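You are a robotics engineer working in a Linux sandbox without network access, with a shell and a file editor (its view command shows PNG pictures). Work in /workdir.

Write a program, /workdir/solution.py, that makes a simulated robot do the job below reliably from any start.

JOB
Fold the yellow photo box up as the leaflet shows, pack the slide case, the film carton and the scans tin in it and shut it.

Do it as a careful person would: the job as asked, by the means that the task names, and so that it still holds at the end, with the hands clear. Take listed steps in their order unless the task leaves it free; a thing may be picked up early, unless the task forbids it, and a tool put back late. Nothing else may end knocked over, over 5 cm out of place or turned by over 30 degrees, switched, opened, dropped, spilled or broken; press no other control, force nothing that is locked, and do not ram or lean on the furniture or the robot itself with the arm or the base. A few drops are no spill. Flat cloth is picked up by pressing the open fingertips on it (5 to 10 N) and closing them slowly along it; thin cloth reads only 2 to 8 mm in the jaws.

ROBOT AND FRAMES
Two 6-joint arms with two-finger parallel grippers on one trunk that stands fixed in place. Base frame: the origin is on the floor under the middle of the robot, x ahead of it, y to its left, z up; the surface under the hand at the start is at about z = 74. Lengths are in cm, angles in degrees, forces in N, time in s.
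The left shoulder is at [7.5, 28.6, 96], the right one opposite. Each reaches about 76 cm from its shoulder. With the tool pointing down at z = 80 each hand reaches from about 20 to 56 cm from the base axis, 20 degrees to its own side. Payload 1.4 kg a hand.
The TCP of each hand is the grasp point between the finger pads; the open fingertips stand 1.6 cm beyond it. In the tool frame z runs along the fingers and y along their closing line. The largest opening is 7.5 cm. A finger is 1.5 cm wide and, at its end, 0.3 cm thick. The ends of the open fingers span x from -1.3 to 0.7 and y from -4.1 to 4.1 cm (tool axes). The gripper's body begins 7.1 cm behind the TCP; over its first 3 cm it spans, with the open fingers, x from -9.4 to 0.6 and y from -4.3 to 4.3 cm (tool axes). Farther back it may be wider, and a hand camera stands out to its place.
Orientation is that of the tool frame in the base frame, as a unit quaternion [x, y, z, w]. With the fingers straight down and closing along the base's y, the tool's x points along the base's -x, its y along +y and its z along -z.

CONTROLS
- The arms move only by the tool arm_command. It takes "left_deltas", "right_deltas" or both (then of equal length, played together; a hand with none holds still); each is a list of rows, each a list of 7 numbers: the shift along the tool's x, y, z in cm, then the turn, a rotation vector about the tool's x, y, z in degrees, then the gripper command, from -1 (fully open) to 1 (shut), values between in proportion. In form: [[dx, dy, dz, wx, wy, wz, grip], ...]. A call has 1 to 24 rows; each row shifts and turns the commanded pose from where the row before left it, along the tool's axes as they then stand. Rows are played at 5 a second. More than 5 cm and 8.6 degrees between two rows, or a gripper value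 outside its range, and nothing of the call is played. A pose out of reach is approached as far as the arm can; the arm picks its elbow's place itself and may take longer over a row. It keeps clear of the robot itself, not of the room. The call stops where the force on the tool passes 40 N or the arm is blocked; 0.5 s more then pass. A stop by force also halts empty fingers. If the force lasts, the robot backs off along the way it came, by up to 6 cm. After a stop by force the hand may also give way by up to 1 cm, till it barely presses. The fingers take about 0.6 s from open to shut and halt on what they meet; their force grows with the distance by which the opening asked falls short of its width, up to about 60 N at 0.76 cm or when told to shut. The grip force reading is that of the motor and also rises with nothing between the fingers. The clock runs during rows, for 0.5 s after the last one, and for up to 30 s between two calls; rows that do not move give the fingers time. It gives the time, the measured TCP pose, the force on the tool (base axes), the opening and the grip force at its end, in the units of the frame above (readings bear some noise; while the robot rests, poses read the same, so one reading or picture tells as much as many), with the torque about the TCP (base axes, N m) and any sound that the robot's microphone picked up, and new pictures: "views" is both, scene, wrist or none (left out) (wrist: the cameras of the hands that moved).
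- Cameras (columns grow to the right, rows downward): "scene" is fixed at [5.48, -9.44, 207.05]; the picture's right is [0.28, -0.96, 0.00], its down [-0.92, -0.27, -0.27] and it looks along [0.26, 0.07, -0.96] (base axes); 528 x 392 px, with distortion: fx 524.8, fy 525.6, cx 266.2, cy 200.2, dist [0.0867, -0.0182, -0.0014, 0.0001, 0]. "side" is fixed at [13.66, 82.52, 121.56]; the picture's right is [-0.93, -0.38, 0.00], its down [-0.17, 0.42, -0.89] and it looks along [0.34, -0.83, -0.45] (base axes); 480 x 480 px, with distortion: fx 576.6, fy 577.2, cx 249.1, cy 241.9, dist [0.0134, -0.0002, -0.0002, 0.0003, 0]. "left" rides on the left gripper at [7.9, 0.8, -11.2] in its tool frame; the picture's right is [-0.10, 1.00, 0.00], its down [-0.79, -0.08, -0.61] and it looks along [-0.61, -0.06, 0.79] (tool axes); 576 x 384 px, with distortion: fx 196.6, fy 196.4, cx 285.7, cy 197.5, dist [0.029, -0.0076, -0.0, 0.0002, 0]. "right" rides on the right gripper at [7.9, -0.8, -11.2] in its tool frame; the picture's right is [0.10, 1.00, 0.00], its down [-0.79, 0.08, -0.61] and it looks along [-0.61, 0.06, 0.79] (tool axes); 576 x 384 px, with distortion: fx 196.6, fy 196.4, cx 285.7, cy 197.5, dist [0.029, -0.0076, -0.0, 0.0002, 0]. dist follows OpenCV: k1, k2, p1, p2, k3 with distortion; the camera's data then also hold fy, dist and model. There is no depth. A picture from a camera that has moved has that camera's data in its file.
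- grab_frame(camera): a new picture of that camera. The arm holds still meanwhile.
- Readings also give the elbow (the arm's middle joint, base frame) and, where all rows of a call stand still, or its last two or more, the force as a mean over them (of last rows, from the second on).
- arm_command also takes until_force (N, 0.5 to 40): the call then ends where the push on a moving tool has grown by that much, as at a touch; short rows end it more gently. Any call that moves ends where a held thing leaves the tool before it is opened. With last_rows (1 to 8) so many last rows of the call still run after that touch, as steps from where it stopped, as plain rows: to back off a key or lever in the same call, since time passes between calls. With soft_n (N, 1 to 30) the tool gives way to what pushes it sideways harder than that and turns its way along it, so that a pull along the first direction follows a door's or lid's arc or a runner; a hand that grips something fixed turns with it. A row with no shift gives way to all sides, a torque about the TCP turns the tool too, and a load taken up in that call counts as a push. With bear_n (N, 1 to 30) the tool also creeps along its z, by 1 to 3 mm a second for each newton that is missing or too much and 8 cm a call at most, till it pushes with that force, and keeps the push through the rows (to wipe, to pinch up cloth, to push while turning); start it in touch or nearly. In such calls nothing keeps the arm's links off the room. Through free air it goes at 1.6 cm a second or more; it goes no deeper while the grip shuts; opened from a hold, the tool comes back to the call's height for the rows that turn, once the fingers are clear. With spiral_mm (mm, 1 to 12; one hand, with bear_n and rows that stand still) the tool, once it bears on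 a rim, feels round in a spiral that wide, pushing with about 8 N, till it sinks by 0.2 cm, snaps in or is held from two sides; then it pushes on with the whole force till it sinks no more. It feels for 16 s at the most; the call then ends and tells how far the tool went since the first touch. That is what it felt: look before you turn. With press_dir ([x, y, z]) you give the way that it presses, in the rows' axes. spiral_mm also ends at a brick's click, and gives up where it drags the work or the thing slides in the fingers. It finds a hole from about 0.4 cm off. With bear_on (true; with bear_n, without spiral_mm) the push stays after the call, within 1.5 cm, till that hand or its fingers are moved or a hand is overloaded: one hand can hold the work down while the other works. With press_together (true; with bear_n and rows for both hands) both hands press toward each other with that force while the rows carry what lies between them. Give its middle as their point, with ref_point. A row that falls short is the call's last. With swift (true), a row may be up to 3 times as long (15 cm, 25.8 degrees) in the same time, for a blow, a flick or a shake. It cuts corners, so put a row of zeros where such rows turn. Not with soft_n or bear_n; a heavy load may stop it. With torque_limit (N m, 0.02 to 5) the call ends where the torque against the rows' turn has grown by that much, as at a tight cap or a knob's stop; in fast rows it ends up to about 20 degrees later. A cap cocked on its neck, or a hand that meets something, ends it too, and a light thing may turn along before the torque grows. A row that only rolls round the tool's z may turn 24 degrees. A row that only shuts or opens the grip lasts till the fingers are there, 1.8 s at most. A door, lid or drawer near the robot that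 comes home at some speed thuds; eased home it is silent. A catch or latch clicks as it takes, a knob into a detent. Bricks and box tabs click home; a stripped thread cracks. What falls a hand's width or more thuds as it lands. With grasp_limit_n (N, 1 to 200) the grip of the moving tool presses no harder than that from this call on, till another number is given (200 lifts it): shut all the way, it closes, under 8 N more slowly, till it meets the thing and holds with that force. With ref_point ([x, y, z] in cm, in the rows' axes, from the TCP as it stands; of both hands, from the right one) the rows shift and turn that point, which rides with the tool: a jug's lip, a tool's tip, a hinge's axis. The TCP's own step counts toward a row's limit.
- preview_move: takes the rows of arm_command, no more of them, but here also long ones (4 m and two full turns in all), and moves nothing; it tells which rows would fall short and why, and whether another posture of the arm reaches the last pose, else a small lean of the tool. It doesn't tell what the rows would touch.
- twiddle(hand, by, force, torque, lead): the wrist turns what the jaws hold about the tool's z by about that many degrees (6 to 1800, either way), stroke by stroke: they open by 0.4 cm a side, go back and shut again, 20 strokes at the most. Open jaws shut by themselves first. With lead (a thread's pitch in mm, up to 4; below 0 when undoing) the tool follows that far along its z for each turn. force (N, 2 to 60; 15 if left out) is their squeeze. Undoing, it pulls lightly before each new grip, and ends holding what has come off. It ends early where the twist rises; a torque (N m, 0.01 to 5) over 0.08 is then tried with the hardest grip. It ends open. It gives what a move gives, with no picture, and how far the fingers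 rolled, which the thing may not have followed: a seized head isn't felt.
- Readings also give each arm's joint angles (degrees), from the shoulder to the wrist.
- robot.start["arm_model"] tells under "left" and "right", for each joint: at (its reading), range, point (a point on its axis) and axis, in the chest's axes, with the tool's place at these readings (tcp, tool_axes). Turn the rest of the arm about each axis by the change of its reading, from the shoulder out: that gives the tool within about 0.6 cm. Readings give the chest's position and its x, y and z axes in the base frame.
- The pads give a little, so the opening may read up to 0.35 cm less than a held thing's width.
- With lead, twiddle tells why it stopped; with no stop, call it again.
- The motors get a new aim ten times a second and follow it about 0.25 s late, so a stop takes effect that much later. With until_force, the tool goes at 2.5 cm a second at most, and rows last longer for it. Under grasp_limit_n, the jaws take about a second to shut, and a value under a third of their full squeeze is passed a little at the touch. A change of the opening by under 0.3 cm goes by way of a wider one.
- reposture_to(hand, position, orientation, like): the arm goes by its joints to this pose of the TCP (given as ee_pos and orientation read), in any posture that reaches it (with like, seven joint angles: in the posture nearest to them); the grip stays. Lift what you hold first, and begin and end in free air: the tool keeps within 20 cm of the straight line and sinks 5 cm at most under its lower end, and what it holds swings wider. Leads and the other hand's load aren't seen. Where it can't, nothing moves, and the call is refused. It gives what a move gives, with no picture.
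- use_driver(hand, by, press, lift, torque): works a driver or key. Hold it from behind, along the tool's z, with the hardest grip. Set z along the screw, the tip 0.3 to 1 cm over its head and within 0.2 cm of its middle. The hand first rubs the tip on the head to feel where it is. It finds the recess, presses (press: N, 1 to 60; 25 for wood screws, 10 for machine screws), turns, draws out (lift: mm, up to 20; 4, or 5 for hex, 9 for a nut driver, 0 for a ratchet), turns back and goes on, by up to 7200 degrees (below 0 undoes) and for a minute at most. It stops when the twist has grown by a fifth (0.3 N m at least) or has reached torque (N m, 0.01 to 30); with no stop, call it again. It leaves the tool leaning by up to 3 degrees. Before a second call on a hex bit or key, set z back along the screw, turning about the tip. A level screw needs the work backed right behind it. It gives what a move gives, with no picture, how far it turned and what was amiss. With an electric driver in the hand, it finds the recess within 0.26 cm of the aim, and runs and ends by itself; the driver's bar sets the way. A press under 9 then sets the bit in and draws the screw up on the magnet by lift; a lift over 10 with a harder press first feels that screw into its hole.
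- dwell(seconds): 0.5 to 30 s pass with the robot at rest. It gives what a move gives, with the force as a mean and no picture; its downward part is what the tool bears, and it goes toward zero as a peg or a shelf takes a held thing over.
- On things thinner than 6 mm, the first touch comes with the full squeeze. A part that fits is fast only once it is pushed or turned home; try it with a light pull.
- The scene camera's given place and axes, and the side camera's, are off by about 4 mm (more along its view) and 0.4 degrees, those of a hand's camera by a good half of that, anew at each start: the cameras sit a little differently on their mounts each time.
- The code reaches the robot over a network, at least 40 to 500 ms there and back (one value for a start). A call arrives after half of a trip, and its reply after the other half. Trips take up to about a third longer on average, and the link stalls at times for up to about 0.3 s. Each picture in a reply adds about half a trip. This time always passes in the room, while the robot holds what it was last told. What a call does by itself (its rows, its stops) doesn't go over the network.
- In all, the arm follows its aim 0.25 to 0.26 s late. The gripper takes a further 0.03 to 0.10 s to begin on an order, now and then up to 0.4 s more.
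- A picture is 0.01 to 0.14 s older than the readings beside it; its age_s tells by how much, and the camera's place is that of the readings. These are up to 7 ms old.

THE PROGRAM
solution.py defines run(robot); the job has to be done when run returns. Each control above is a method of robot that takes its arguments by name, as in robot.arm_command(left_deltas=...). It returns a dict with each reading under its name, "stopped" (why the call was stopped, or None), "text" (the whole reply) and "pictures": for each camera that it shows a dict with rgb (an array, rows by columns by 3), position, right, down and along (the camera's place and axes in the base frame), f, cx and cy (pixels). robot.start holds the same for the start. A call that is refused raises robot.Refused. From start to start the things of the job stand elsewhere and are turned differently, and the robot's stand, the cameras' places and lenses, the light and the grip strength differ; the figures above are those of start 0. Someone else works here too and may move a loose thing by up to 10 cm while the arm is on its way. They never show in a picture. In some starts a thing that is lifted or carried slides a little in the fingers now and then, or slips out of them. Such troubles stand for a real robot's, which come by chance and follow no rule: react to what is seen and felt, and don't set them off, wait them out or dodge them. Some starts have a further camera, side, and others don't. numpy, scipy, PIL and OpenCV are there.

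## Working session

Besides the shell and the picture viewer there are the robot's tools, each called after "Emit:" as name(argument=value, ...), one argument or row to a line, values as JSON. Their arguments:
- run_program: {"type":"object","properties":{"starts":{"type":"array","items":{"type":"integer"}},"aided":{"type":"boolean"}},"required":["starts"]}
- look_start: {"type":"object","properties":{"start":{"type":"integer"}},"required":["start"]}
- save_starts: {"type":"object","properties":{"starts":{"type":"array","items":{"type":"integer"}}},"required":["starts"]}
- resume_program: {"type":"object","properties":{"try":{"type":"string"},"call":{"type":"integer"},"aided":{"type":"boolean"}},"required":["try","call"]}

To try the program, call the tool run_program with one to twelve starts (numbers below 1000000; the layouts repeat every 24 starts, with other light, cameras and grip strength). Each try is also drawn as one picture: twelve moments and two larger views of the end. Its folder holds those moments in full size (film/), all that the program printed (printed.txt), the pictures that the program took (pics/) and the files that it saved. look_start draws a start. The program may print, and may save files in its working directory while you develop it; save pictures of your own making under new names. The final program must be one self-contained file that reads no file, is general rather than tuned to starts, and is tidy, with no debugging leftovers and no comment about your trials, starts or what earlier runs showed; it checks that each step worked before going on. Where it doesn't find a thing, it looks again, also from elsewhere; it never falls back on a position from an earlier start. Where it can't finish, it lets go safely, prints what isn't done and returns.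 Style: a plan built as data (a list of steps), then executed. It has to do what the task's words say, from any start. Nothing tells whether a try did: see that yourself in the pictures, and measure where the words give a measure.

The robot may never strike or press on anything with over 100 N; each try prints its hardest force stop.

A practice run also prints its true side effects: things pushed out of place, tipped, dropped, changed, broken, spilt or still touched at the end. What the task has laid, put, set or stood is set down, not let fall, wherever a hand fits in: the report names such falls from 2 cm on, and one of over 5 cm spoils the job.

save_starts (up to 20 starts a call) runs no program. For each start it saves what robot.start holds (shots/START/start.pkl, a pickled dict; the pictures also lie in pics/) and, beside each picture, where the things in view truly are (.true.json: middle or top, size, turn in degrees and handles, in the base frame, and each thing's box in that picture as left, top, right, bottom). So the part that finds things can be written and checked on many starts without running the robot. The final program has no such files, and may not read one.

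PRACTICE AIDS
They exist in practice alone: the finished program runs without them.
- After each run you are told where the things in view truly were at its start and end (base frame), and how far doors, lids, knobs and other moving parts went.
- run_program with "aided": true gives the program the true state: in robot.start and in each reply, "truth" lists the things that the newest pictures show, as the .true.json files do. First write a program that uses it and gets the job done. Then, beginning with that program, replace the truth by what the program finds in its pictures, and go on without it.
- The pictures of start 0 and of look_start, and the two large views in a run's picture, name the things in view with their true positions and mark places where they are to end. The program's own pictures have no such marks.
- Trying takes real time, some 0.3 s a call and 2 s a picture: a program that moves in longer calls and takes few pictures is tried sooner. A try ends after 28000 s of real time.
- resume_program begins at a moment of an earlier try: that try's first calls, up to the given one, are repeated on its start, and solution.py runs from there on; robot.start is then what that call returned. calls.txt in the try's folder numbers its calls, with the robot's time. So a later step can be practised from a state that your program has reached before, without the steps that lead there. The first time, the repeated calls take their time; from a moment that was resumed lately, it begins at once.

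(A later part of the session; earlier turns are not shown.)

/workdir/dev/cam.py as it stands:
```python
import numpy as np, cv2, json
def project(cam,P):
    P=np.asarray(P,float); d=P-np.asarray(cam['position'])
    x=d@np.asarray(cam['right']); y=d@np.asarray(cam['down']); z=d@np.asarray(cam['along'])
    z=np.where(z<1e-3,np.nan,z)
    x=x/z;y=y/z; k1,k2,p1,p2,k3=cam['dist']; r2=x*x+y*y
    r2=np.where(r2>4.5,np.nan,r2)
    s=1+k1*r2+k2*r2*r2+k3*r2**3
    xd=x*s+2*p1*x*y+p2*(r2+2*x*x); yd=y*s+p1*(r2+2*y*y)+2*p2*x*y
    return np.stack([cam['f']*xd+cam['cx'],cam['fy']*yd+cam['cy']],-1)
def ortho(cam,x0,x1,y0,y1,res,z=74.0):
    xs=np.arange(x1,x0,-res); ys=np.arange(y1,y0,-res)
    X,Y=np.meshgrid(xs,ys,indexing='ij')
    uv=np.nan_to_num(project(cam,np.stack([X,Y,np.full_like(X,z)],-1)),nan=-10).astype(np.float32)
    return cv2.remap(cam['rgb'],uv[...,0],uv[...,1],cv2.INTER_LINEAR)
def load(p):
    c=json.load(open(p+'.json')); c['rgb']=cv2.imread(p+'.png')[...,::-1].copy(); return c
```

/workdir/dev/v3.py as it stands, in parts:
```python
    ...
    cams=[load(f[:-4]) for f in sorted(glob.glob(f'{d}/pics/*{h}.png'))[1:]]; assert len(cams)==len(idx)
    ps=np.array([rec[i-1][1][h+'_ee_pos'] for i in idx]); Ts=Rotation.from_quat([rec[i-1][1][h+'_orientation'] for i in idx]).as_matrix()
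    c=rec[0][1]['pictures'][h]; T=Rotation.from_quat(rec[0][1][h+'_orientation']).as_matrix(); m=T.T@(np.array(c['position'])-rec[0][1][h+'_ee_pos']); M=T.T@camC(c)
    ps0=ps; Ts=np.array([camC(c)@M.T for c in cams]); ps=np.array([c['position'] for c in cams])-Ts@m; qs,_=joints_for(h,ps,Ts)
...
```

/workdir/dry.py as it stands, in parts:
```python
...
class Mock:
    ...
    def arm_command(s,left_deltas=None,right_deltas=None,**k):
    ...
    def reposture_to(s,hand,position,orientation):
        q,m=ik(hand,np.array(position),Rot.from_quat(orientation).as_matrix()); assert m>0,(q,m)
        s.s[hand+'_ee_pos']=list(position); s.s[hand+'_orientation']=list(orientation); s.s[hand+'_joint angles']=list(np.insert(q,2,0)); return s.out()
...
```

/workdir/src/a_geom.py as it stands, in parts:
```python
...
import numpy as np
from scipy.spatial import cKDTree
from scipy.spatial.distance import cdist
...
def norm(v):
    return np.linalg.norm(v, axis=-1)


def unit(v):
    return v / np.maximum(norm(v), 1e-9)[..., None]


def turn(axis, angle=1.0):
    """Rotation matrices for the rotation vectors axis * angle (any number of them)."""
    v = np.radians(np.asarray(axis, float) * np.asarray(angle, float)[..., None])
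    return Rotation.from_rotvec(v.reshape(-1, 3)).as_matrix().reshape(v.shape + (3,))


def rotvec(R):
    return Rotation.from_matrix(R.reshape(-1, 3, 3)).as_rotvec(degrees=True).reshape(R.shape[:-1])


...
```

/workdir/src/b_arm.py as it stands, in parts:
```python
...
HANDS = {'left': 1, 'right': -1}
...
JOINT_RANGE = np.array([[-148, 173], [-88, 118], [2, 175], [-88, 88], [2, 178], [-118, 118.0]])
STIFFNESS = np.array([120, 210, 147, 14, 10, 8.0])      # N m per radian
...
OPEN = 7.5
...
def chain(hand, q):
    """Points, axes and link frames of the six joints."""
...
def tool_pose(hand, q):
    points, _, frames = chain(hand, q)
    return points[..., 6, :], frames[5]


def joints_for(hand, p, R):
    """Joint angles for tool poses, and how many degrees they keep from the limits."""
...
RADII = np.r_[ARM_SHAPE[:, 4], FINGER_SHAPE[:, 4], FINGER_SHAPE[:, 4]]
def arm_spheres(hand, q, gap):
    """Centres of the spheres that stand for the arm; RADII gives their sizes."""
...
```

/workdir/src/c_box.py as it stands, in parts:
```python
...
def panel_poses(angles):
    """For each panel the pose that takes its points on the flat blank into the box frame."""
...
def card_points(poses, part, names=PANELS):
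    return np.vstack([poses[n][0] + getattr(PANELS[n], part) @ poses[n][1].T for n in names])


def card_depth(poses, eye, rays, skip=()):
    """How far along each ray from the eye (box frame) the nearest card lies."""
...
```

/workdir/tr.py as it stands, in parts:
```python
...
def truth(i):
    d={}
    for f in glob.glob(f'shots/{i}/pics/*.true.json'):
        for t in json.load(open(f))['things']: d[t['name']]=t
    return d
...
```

View /workdir/v/a.png

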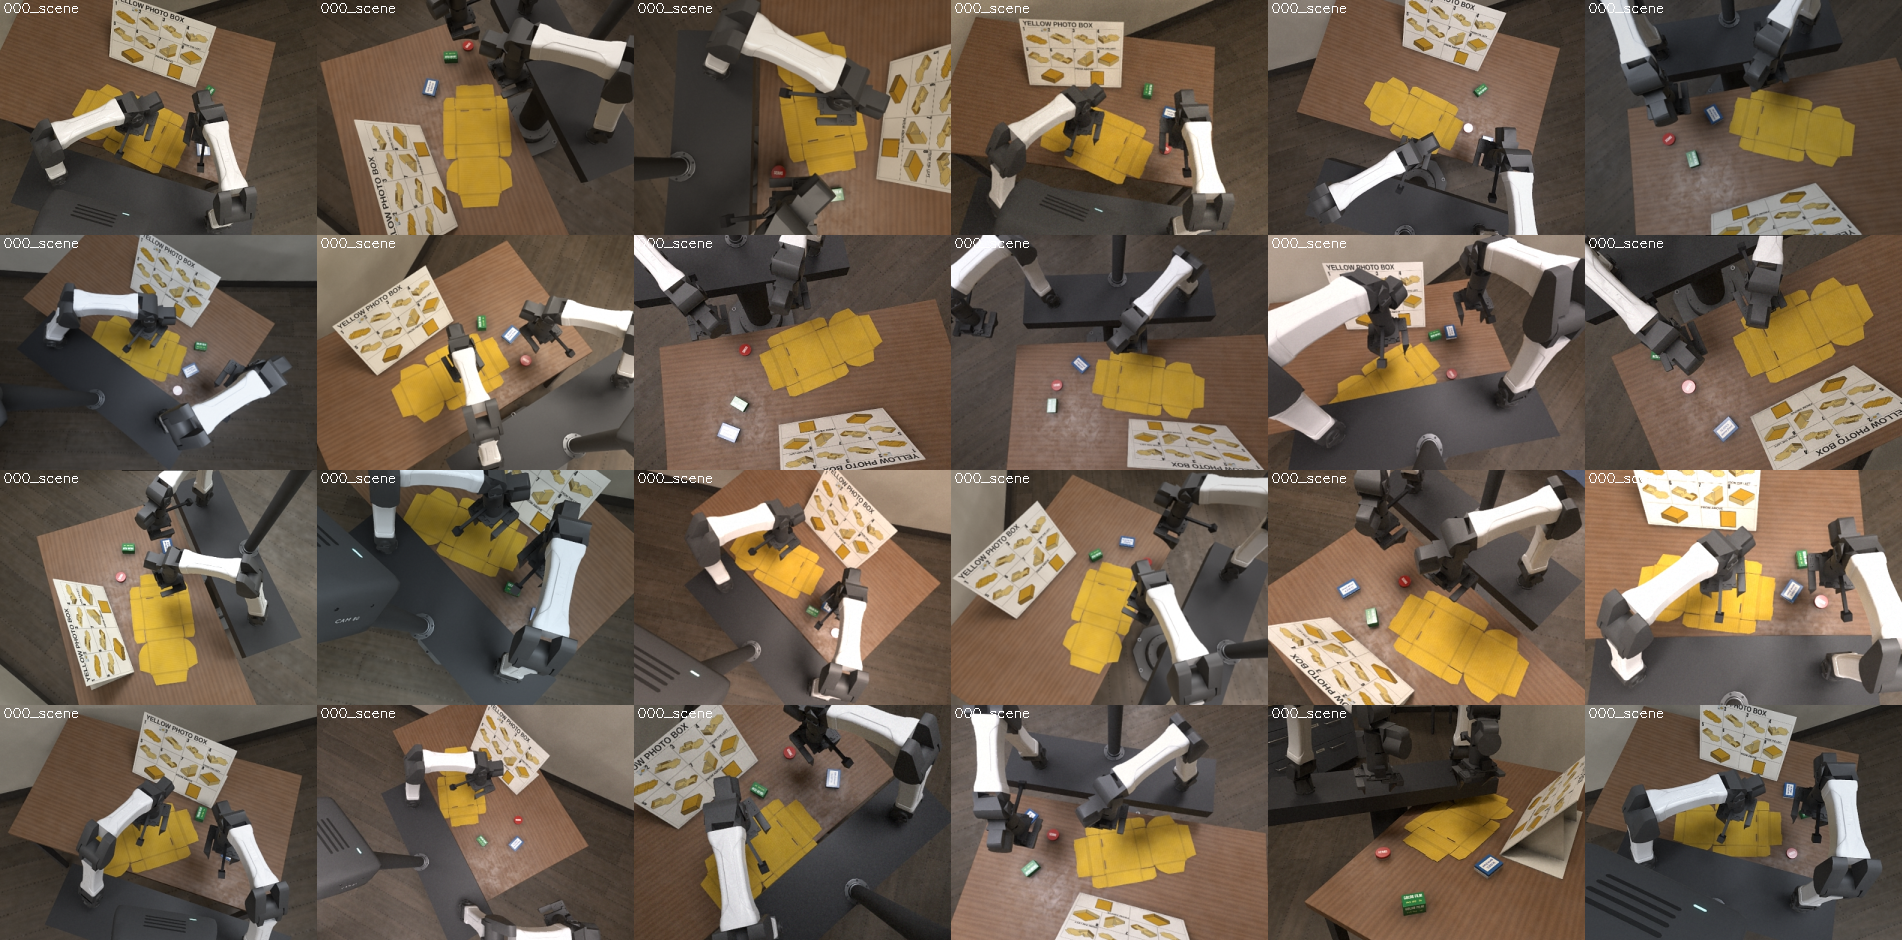

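```bash
cd /workdir; cat > src/d_vision.py <<'EOF'
# ---------------------------------------------------------------- seeing
TABLE = 74.0
HINGES = [name for name in PANELS if name != 'base']


def camera_axes(picture):
    return Rotation.from_matrix(np.array([picture['right'], picture['down'], picture['along']]).T).as_matrix()


class View:
    """A picture, with the joint angles of the arm that took it."""

    def __init__(self, name, picture, mount):
        self.name, self.picture = name, picture
        self.pose = np.array(picture['position'], float), camera_axes(picture)
        if mount:
            R = self.pose[1] @ mount[1].T
            self.joints = joints_for(name, self.pose[0] - R @ mount[0], R)[0]
        self.rgb = picture['rgb'].astype(np.float32)
        red, green, blue = np.moveaxis(self.rgb, -1, 0)
        self.light = (red + green + blue) / 3
        self.tint = green - blue
        self.yellow = np.clip((self.tint / (3 * self.light + 20) - 0.12) / 0.12, 0, 1) * (red > 0.9 * green)
        self.blockers = np.zeros((0, 3)), np.zeros(0)

    def project(self, local):
        """Pixels of points given in the camera's axes; NaN where it cannot see them."""
        c = self.picture
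        k1, k2, p1, p2, k3 = c['dist']
        depth = np.where(local[..., 2] > 0.4 * norm(local), local[..., 2], np.nan)
        x, y = local[..., 0] / depth, local[..., 1] / depth
        r = x * x + y * y
        s = 1 + r * (k1 + r * (k2 + r * k3))
        return np.stack([c['cx'] + c['f'] * (x * s + 2 * p1 * x * y + p2 * (r + 2 * x * x)),
                         c['cy'] + c['fy'] * (y * s + 2 * p2 * x * y + p1 * (r + 2 * y * y))], -1)

    def rays(self, pixels):
        c = self.picture
        K = np.array([[c['f'], 0, c['cx']], [0, c['fy'], c['cy']], [0, 0, 1]])
        flat = cv2.undistortPoints(np.asarray(pixels, float).reshape(-1, 1, 2), K, np.array(c['dist'], float))
        return unit(np.c_[flat[:, 0], np.ones(len(flat))])

    def sample(self, image, local):
        """The image's values at points given in the camera's axes; NaN outside it."""
        pixels = np.nan_to_num(self.project(local), nan=-9.0)
        return map_coordinates(image, [pixels[..., 1], pixels[..., 0]], order=1, cval=np.nan, output=np.float32)

    def blocked(self, local):
        """Whether an arm may hide these points."""
        centres, radii = self.blockers
        along = np.minimum(unit(local) @ centres.T, norm(local)[:, None])
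        reach = 2 * along * (unit(local) @ centres.T) - along ** 2
        return ((along > 0) & (norm(centres) ** 2 - reach < radii ** 2)).any(1)


class Belief:
    """Gaussian estimate of the box (place, hinge angles) and of the errors of arms and cameras."""

    def __init__(self, start):
        self.slots, mean, spread = {}, [], []
        parts = [('box', [0] * 3, [50] * 3)] + [(name, [0], [0.2]) for name in HINGES]
        for hand in HANDS:
            parts += [((hand, 'joints'), [0, 0, 0, -1, 0, 0], [0.7, 0.8, 1.0, 2.5, 1.5, 2.0]),
                      ((hand, 'stand'), [0, 0, 0, 0, -0.8, 0], [0.3, 0.3, 0.3, 0.5, 0.5, 0.2]),
                      ((hand, 'mount'), [0] * 6, [0.2] * 3 + [0.25] * 3), ((hand, 'play'), [0] * 6, [1] * 6)]
        parts += [(('scene', 'mount'), [0] * 6, [0.5] * 3 + [0.4] * 3), (('scene', 'play'), [0] * 6, [1] * 6)]
        for key, value, sigma in parts:
            self.slots[key] = np.arange(len(mean), len(mean) + len(value))
            mean += value
            spread += sigma
        self.x, self.cov = np.array(mean, float), np.diag(np.square(spread))
        self.mounts = {'scene': None}
        for hand in HANDS:
            R = Rotation.from_quat(start[hand + '_orientation']).as_matrix()
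            picture = start['pictures'][hand]
            self.mounts[hand] = R.T @ np.subtract(picture['position'], start[hand + '_ee_pos']), R.T @ camera_axes(picture)

    def __getitem__(self, key):
        return self.x[self.slots[key]]

    def expect(self, key, value=None, spread=None):
        """Sets a part of the estimate and forgets how it depended on the rest."""
        i = self.slots[key]
        if value is not None:
            self.x[i] = value
        if spread is not None:
            self.cov[i], self.cov[:, i] = 0, 0
            self.cov[i, i] = np.square(spread)

    def loosen(self, key, spread):
        i = self.slots[key]
        self.cov[i, i] += np.square(spread)

    def angles(self):
        return {name: float(self[name][0]) for name in HINGES}

    def box(self):
        x, y, yaw = self['box']
        return np.array([x, y, TABLE]), turn(Z, yaw)

    def true_pose(self, hand, q):
        """Where the tool truly is when its joints read q."""
        p, R = tool_pose(hand, q + self[hand, 'joints'])
        stand, play = self[hand, 'stand'], self[hand, 'play']
        lean = turn(stand[3:])
        return (p - TABLE * Z) @ lean.T + TABLE * Z + stand[:3] + play[:3], turn(play[3:]) @ lean @ R

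    def reading_for(self, hand, p, R):
        """What the joints read when the tool truly is at this pose."""
        stand, play = self[hand, 'stand'], self[hand, 'play']
        lean = turn(stand[3:])
        q, _ = joints_for(hand, (p - TABLE * Z - stand[:3] - play[:3]) @ lean + TABLE * Z, lean.T @ turn(-play[3:]) @ R)
        return q - self[hand, 'joints']

    def camera(self, view):
        mount = self[view.name, 'mount']
        if view.name == 'scene':
            mount = mount + self['scene', 'play']
            return view.pose[0] + mount[:3], turn(mount[3:]) @ view.pose[1]
        p, R = self.true_pose(view.name, view.joints)
        offset, axes = self.mounts[view.name]
        return p + R @ (offset + mount[:3]), R @ turn(mount[3:]) @ axes

    def camera_in_box(self, view):
        (eye, axes), (p, R) = self.camera(view), self.box()
        return (eye - p) @ R, R.T @ axes

    def camera_rates(self, view):
        """How the camera shifts and turns in the box frame as each part of the estimate grows."""
        eye, axes = self.camera_in_box(view)
        shifts, spins = np.zeros((2, len(self.x), 3))
        for key, slot in self.slots.items():
            for i in slot if key == 'box' or key[0] == view.name else ():
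                self.x[i] += 0.01
                moved = self.camera_in_box(view)
                self.x[i] -= 0.01
                shifts[i], spins[i] = (moved[0] - eye) / 0.01, np.radians(rotvec(moved[1] @ axes.T)) / 0.01
        return shifts, spins

    def outline(self, view):
        """The card's edges as the view should show them.

        Gives their points, the outward direction across each (one pixel long), whether card lies
        behind it, and how many pixels it moves outward as each part of the estimate grows.
        """
        poses = panel_poses(self.angles())
        eye, axes = self.camera_in_box(view)
        points = card_points(poses, 'rim')
        owner = np.concatenate([[name] * len(panel.rim) for name, panel in PANELS.items()])
        outward = np.vstack([panel.rim_normals @ poses[name][1].T for name, panel in PANELS.items()])
        upward = np.array([poses[name][1][:, 2] for name in owner])
        across = unit(np.cross(np.cross(upward, outward), points - eye))
        across *= np.sign((across * outward).sum(1))[:, None]
        points = points + upward * np.sign((across * upward).sum(1))[:, None] * CARD / 2
        distance = norm(points - eye)
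        pixel = (distance / view.picture['f'])[:, None]
        behind = card_depth(poses, eye, unit(points + across * 0.06 - eye))
        free = (behind > distance + 0.7) & (card_depth(poses, eye, unit(points - eye)) > distance - 0.7)
        backed = np.isfinite(card_depth(poses, eye, unit(points + across * pixel * 3 - eye)))
        free &= backed == np.isfinite(behind)
        local = (points - eye) @ axes
        free &= np.isfinite(view.sample(view.light, local)) & ~view.blocked(local)
        shifts, spins = self.camera_rates(view)
        rates = -across @ shifts.T - np.cross(points - eye, across) @ spins.T
        for name in PANELS:
            mine, hinge = owner == name, name
            while hinge != 'base':
                p, R = poses[hinge]
                arm = points[mine] - p - R @ PANELS[hinge].hinge
                rates[mine, self.slots[hinge][0]] = np.radians(np.cross(arm, across[mine]) @ R @ PANELS[hinge].axis)
                hinge = PANELS[hinge].parent
        return local[free], (across * pixel @ axes)[free], backed[free], (rates / pixel)[free], owner[free]

    def fit(self, view):
        """Updates the estimate from the card's edges; gives the share of them that was found."""
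        self.expect((view.name, 'play'), 0, [0.15] * 3 + [0.1 if view.name == 'scene' else 0.35] * 3)
        prior, stiffness, cov = self.x.copy(), np.linalg.inv(self.cov), self.cov
        for widest in (30, 22, 14, 9, 6, 4, 3):
            local, across, backed, rates, owner = self.outline(view)
            if len(local) < 30:
                break
            reach = np.clip(3 * np.sqrt(((rates @ self.cov) * rates).sum(1)), 3, widest)
            offset, found = find_edges(view, local, across, backed, reach, widest)
            step = np.zeros(len(prior))
            for scale in (2, 1, 0.5, 0.5):
                miss = offset - rates @ step
                weight = found / (1 + (miss / (scale * reach)) ** 2) ** 2 / (0.8 * reach) ** 2
                information = stiffness + rates.T @ (rates * weight[:, None])
                step = np.linalg.solve(information, rates.T @ (weight * offset) + stiffness @ (prior - self.x))
            self.x += step
            cov = np.linalg.inv(information)
        else:
            good = found & (abs(miss) < 2)
            share = good[~backed].sum() / max((~backed).sum(), 40)
            self.seen = {name: (int(good[owner == name].sum()), int((owner == name).sum())) for name in PANELS}
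            if share > 0.5:
                self.cov = cov
                return share
        self.x = prior
        return 0.0


def find_edges(view, local, across, backed, reach, widest):
    """For each expected edge point: how many pixels outward it truly lies, and whether it was found."""
    steps = np.arange(-widest - 3, widest + 3.1, 0.5)
    line = local[:, None] + across[:, None] * steps[:, None]
    yellow, tint, light = (view.sample(image, line) for image in (view.yellow, view.tint, view.light))
    windows = np.lib.stride_tricks.sliding_window_view(np.stack([yellow, tint, light]), 13, axis=-1)
    inner, outer = windows[..., :6].mean(-1), windows[..., 7:].mean(-1)
    shade = np.minimum(abs(inner[2] - outer[2]) / (inner[2] + outer[2] + 10) * 12, 1.2) * np.minimum(inner[0], outer[0])
    score = np.nan_to_num(np.where(backed[:, None], shade, inner[0] - outer[0]))
    away = abs(steps[6:-6]) / reach[:, None]
    best = np.where(away > 1, -1, score - 0.2 * away).argmax(1)
    rows = np.arange(len(best))
    profile = np.nan_to_num(np.where(backed[:, None], windows[2][rows, best], windows[1][rows, best]))
    drop = profile[:, :1] - profile[:, -1:]
    inside = np.clip((profile - profile[:, -1:]) / np.where(abs(drop) < 1, 1, drop), 0, 1)
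    return steps[best] + 0.5 * (inside.sum(1) - 0.5), score[rows, best] > 0.45


def best_place(view, camera, image, points, weights, middle, span, step):
    """The place (x, y, yaw) on the table at which the weighted points collect the most from the image."""
    eye, axes = camera
    score = 0.0
    for _ in range(3):
        xs, ys, yaws = (m + np.arange(-s, s + 1e-6, d) for m, s, d in zip(middle, span, step))
        spots = np.stack(np.meshgrid(xs, ys, TABLE, indexing='ij'), -1).reshape(-1, 1, 3)
        scores = np.array([np.nan_to_num(view.sample(image, (spots + points @ turn(Z, yaw).T - eye) @ axes)) @ weights
                           for yaw in yaws])
        i, j = np.unravel_index(scores.argmax(), scores.shape)
        middle, span, step, score = np.r_[spots[j, 0, :2], yaws[i]], np.array(step), np.array(step) / 3, scores[i, j]
    return middle, score / abs(weights).sum()


EOF
sed -i 's/^from scipy.spatial import cKDTree/from scipy.ndimage import map_coordinates\nfrom scipy.spatial import cKDTree/' src/a_geom.py
cat > src/e_arms.py <<'EOF'
# ---------------------------------------------------------------- moving
JOINT_LAG = np.array([0.05, 0.2, 0.15, 0.7, 0.7, 1.2])   # how far friction holds a joint back


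class Failed(Exception):
    """A step did not work out."""


class Arms:
    """Moves the hands to true poses, allowing for the soft joints."""

    def __init__(self, robot, belief):
        self.robot, self.belief, self.reading = robot, belief, robot.start
        self.aim = {hand: self.read(hand) for hand in HANDS}
        self.opening = {hand: min(self.gap(hand), OPEN) for hand in HANDS}
        self.goal = {hand: self.joints(hand) for hand in HANDS}
        self.trim = {hand: np.zeros(6) for hand in HANDS}

    def read(self, hand):
        return (np.array(self.reading[hand + '_ee_pos'], float),
                Rotation.from_quat(self.reading[hand + '_orientation']).as_matrix())

    def joints(self, hand):
        return joints_for(hand, *self.read(hand))[0]

    def pose(self, hand):
        return self.belief.true_pose(hand, self.joints(hand))

    def gap(self, hand):
        return self.reading[hand + '_finger_gap']

    def force(self, hand):
        return np.array(self.reading[hand + '_contact_force'], float)

    def spheres(self, hand):
        return arm_spheres(hand, joints_for(hand, *self.pose(hand))[0], self.gap(hand))

    def grip_value(self, gap):
        return float(np.clip(1 - 2 * gap / OPEN, -1, 1))

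    def send(self, hand, rows, **options):
        """Plays rows; gives the reason if they were stopped."""
        for i in range(0, len(rows), 24):
            self.reading = self.robot.arm_command(**{hand + '_deltas': rows[i:i + 24]}, **options)
            if self.reading['stopped'] or 'out of reach' in self.reading['text']:
                self.aim[hand], self.goal[hand] = self.read(hand), self.joints(hand)
                return self.reading['stopped'] or 'out of reach'
        return None

    def follow(self, hand, ps, Rs, gaps=None, pushes=None, points=None, speed=8.0, spin=35.0, rest=0, **options):
        """Moves through true poses, leaning into the given pushes (N) at the given points."""
        ps, Rs, rows = np.reshape(ps, (-1, 3)), np.reshape(Rs, (-1, 3, 3)), []
        gaps = np.broadcast_to(self.opening[hand] if gaps is None else gaps, len(ps))
        for i, goal in enumerate(self.belief.reading_for(hand, ps, Rs)):
            q = goal + self.trim[hand] + JOINT_LAG * np.tanh((goal - self.goal[hand]) / 0.7)
            if pushes is not None:
                pivots, axes, _ = chain(hand, goal)
                lever = np.reshape(points, (-1, 3))[i] - ps[i] + pivots[6] - pivots[:6]
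                q = q + np.degrees((np.cross(lever / 100, np.reshape(pushes, (-1, 3))[i]) * axes).sum(1) / STIFFNESS)
            (p0, R0), (p1, R1) = self.aim[hand], tool_pose(hand, np.clip(q, JOINT_RANGE[:, 0] + 0.5, JOINT_RANGE[:, 1] - 0.5))
            w = rotvec(R0.T @ R1)
            count = int(max(norm(p1 - p0) / speed, norm(w) / spin, abs(gaps[i] - self.opening[hand]) / 10) * 5) + 1
            for k in range(count):
                gap = self.opening[hand] + (gaps[i] - self.opening[hand]) * (k + 1) / count
                rows.append([*((p1 - p0) @ R0 @ turn(w, k / count) / count).tolist(), *(w / count).tolist(), self.grip_value(gap)])
            self.aim[hand], self.goal[hand], self.opening[hand] = (p1, R1), goal, float(gaps[i])
        return self.send(hand, rows + [[0.0] * 6 + rows[-1][6:]] * rest, **options)

    def grip(self, hand, gap, rows=1, **options):
        self.opening[hand] = gap
        return self.send(hand, [[0.0] * 6 + [self.grip_value(gap)]] * rows, **options)

    def shift(self, hand, way, gap=None, speed=10.0, **options):
        """Shifts the aim by a vector, whatever the hand touches."""
        count = int(norm(way) / speed * 5) + 1
        self.opening[hand] = self.opening[hand] if gap is None else gap
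        p, R = self.aim[hand]
        self.aim[hand] = p + way, R
        self.goal[hand] = self.goal[hand] + joints_for(hand, p + way, R)[0] - joints_for(hand, p, R)[0]
        return self.send(hand, [[*(way @ R / count).tolist(), 0.0, 0.0, 0.0, self.grip_value(self.opening[hand])]] * count, **options)

    def settle(self, hand, p, R, gap=None, within=0.2):
        """Goes to a pose in free air and corrects what the joints fall short by."""
        self.follow(hand, p, R, gap, rest=1)
        for _ in range(2):
            if norm(self.pose(hand)[0] - p) < within:
                break
            miss = self.goal[hand] - self.joints(hand)
            q = joints_for(hand, *self.aim[hand])[0] + miss
            self.trim[hand], kept = q - self.goal[hand], self.trim[hand]
            self.follow(hand, p, R, rest=1)
            self.trim[hand] = kept

    def swing(self, hand, q):
        """Goes by the joints to the posture q."""
        p, R = tool_pose(hand, q)
        self.reading = self.robot.reposture_to(hand=hand, position=p.tolist(),
                                               orientation=Rotation.from_matrix(R).as_quat().tolist())
        self.aim[hand], self.goal[hand] = (p, R), q

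    def bear(self, hand, newtons):
        """Presses straight down, and goes on pressing while the other hand works."""
        down = (-Z @ self.aim[hand][1]).tolist()
        stopped = self.grip(hand, self.opening[hand], rows=7, bear_n=newtons, press_dir=down, bear_on=True)
        self.aim[hand], self.goal[hand] = self.read(hand), self.joints(hand)
        return stopped


EOF
cat > dev/v6.py <<'EOF'
import sys; sys.path[:0]=['dev','.']
for f in ('a_geom','b_arm','c_box','d_vision'): exec(open(f'src/{f}.py').read())
from cam import load; import pickle,glob,time; from tr import *
np.set_printoptions(suppress=True,precision=2,linewidth=200)
for S in (21,13):
    d=f'runs/024_start{S}'; rec=pickle.load(open(d+'/rec.pkl','rb')); B=Belief(rec[0][1]); b=truth(S)['yellow photo box']; E=[]
    for f in sorted(glob.glob(d+'/pics/*.png'))[4:]:
        n=f.split('_')[-1][:-4]; v=View(n,load(f[:-4]),B.mounts[n]); t=time.time()
        if n=='scene':
            pts=card_points(panel_poses({}),'face')[::7]; m,s=best_place(v,B.camera(v),2*v.yellow-1,pts,np.ones(len(pts)),[40,10,0],[22,30,60],[3,3,10]); B.expect('box',m,[1,1,2]); print(m,s,time.time()-t); print(B.fit(v),B['box'],b['centre'],b['yaw'])
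        else:
            e,A=B.camera(v); c=(arm_spheres(n,joints_for(n,*B.true_pose(n,v.joints))[0],7.5)-e)@A; k=norm(c)>7; v.blockers=c[k],RADII[k]+.6
            s=B.fit(v); E.append((s,*B[n,'play'],time.time()-t))
    E=np.array(E); print(E[:,0]); print(np.sqrt((E**2).mean(0)),B['box'],*[B[h,k] for h in HANDS for k in ('joints','stand','mount')],sep='\n')
EOF
python3 dev/v6.py
```

```text
[35.33  8.33 17.78] 0.7419960778541194 0.1767864227294922
0.9582309582309583 [35.45  8.39 19.23] [35.6, 9.2, 74.1] 19.0
[0.94 0.92 0.98 0.98 0.94 0.95 0.97 0.93 0.93 0.95 0.73 0.96 0.93 0.99 0.97 0.98 0.96 0.97 0.95 0.98 0.85 0.98 0.92 0.95 0.96 0.96 0.93 0.99 0.93 0.93 0.94 0.97 0.9  0.79 0.96 0.95 0.93 0.83 0.95
 0.94 0.95 0.89 0.94 0.89]
[0.94 0.17 0.15 0.08 0.43 0.37 0.65 0.15]
[35.74  9.28 18.72]
[-0.05  0.18  1.5  -3.56 -1.4  -1.35]
[-0.12  0.26 -0.21  0.38 -0.16  0.04]
[ 0.09  0.04 -0.83 -0.1  -0.15  0.01]
[ 0.22  0.05  1.63 -2.44 -0.18  2.61]
[ 0.06 -0.43 -0.38 -1.03 -0.64  0.01]
[ 0.28 -0.27 -0.42  0.13 -0.    0.13]
[36.   14.67 22.22] 0.9005878860142059 0.133530855178833
0.9037037037037037 [35.94 14.21 22.48] [35.6, 13.9, 74.1] 22.0
[0.94 0.94 0.95 0.97 0.94 0.96 0.9  0.95 0.95 0.95 0.94 0.64 0.97 0.93 0.99 0.96 0.92 0.92 0.96 0.94 0.96 0.98 0.61 0.97 0.98 0.97 0.96 0.93 0.92 0.92 0.91 0.92 0.97 0.91 0.96 0.96 0.96 0.94 0.94
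 0.99 0.96 0.96 0.9  0.96]
[0.94 0.09 0.08 0.05 0.2  0.16 0.25 0.15]
[36.15 13.87 22.23]
[ 0.59  0.45  1.18 -4.87  0.35  0.41]
[-0.25  0.29 -0.09  0.07 -0.94  0.02]
[ 0.32  0.04 -0.42  0.02 -0.16 -0.02]
[ 0.15  0.48  0.49 -1.51  1.61  2.16]
[ 0.21 -0.22 -0.39 -0.68 -0.79  0.05]
[-0.03 -0.08 -0.27 -0.34 -0.24  0.07]
```

```bash
cd /workdir; cat > dev/v7.py <<'EOF'
import sys; sys.path[:0]=['dev','.']
for f in ('a_geom','b_arm','c_box','d_vision'): exec(open(f'src/{f}.py').read())
from cam import load; import pickle,glob,time; from tr import *
np.set_printoptions(suppress=True,precision=2,linewidth=200)
def face(u,v,t): return np.stack([u,t*v,26.5*v],-1).reshape(-1,3)
show=[]
for S in range(24):
    st=L(S); v=View('scene',st['pictures']['scene'],None); ref=np.percentile(v.rgb[...,1][v.yellow>.9],60); im=np.clip((v.rgb[...,1]/ref-.85)/.12,-1,1); out=[]
    for t in (8,11,14,17,19.3):
        a=face(*np.meshgrid(np.linspace(-20,20,15),np.linspace(.03,.96,10)),t); u=np.linspace(-20,20,15); s=np.linspace(.03,.96,10)
        b=np.vstack([np.c_[u,0*u-1.2,0*u],np.c_[u,0*u-2.5,0*u],face(u,0*u+1.05,t),face(0*s+22.2,s,t),face(0*s-22.2,s,t)])
        m,sc=best_place(v,v.pose,im,np.vstack([a,b]),np.r_[np.ones(len(a)),-2*np.ones(len(b))],[62,15,-90],[21,36,56],[3,3,8]); out.append((sc,t,*m))
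    print(S,np.array(out)[:,0],np.array(max(out)))
    sc,t,*m=max(out); P=face(np.array([-21,21,21,-21.]),np.array([0,0,1,1.]),t)@turn(Z,m[2]).T+[m[0],m[1],74]; I=st['pictures']['scene']['rgb'][...,::-1].copy()
    cv2.polylines(I,[v.project((P-v.pose[0])@v.pose[1]).astype(np.int32)],True,(0,255,0),2); show.append(cv2.resize(I,(264,196),interpolation=cv2.INTER_AREA))
cv2.imwrite('v/a.png',np.vstack([np.hstack(show[i:i+6]) for i in range(0,24,6)]))
EOF
python3 dev/v7.py
```

```text
0 [0.74 0.79 0.89 0.83 0.76] [  0.89  14.    61.67  10.   -94.44]
1 [0.59 0.58 0.74 0.64 0.63] [  0.74  14.    65.    19.33 -87.33]
2 [0.7  0.69 0.66 0.62 0.57] [  0.7    8.    61.    15.67 -97.11]
3 [0.69 0.75 0.9  0.88 0.76] [  0.9   14.    65.67  17.33 -82.89]
4 [0.63 0.67 0.74 0.68 0.62] [  0.74  14.    80.33   7.   -92.67]
5 [0.6  0.6  0.58 0.45 0.48] [  0.6   11.    69.67  -1.33 -85.56]
6 [0.6  0.67 0.77 0.72 0.64] [  0.77  14.    53.67   5.33 -89.11]
7 [0.72 0.78 0.92 0.88 0.81] [  0.92  14.    64.67  30.33 -82.89]
8 [0.63 0.66 0.77 0.69 0.6 ] [  0.77  14.    72.67  25.   -92.67]
9 [0.54 0.58 0.68 0.59 0.52] [  0.68  14.    62.    22.   -94.44]
10 [0.52 0.52 0.51 0.51 0.5 ] [  0.52   8.    55.67  36.33 -74.89]
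11 [0.67 0.65 0.79 0.73 0.69] [  0.79  14.    68.33  11.33 -89.11]
12 [0.65 0.67 0.84 0.77 0.66] [  0.84  14.    62.33  11.   -86.44]
13 [0.58 0.56 0.5  0.34 0.32] [   0.58    8.     38.33  -18.33 -148.67]
14 [0.64 0.71 0.83 0.76 0.7 ] [  0.83  14.    59.67  14.33 -93.56]
15 [0.63 0.72 0.85 0.83 0.73] [  0.85  14.    76.67   7.67 -98.  ]
16 [0.54 0.57 0.69 0.58 0.48] [  0.69  14.    62.67   8.33 -81.11]
17 [0.75 0.7  0.66 0.62 0.6 ] [  0.75   8.    60.33  11.33 -93.56]
18 [0.65 0.7  0.83 0.78 0.73] [  0.83  14.    66.33  17.33 -98.89]
19 [0.57 0.59 0.69 0.69 0.58] [  0.69  14.    57.67  30.33 -74.  ]
20 [0.6  0.64 0.74 0.67 0.63] [  0.74  14.    57.67  17.33 -90.  ]
21 [0.63 0.63 0.61 0.54 0.52] [  0.63   8.    56.67  15.67 -94.44]
22 [0.36 0.44 0.45 0.41 0.32] [  0.45  14.    37.    37.   -51.78]
23 [0.75 0.78 0.82 0.78 0.73] [  0.82  14.    62.33  10.   -93.56]
```

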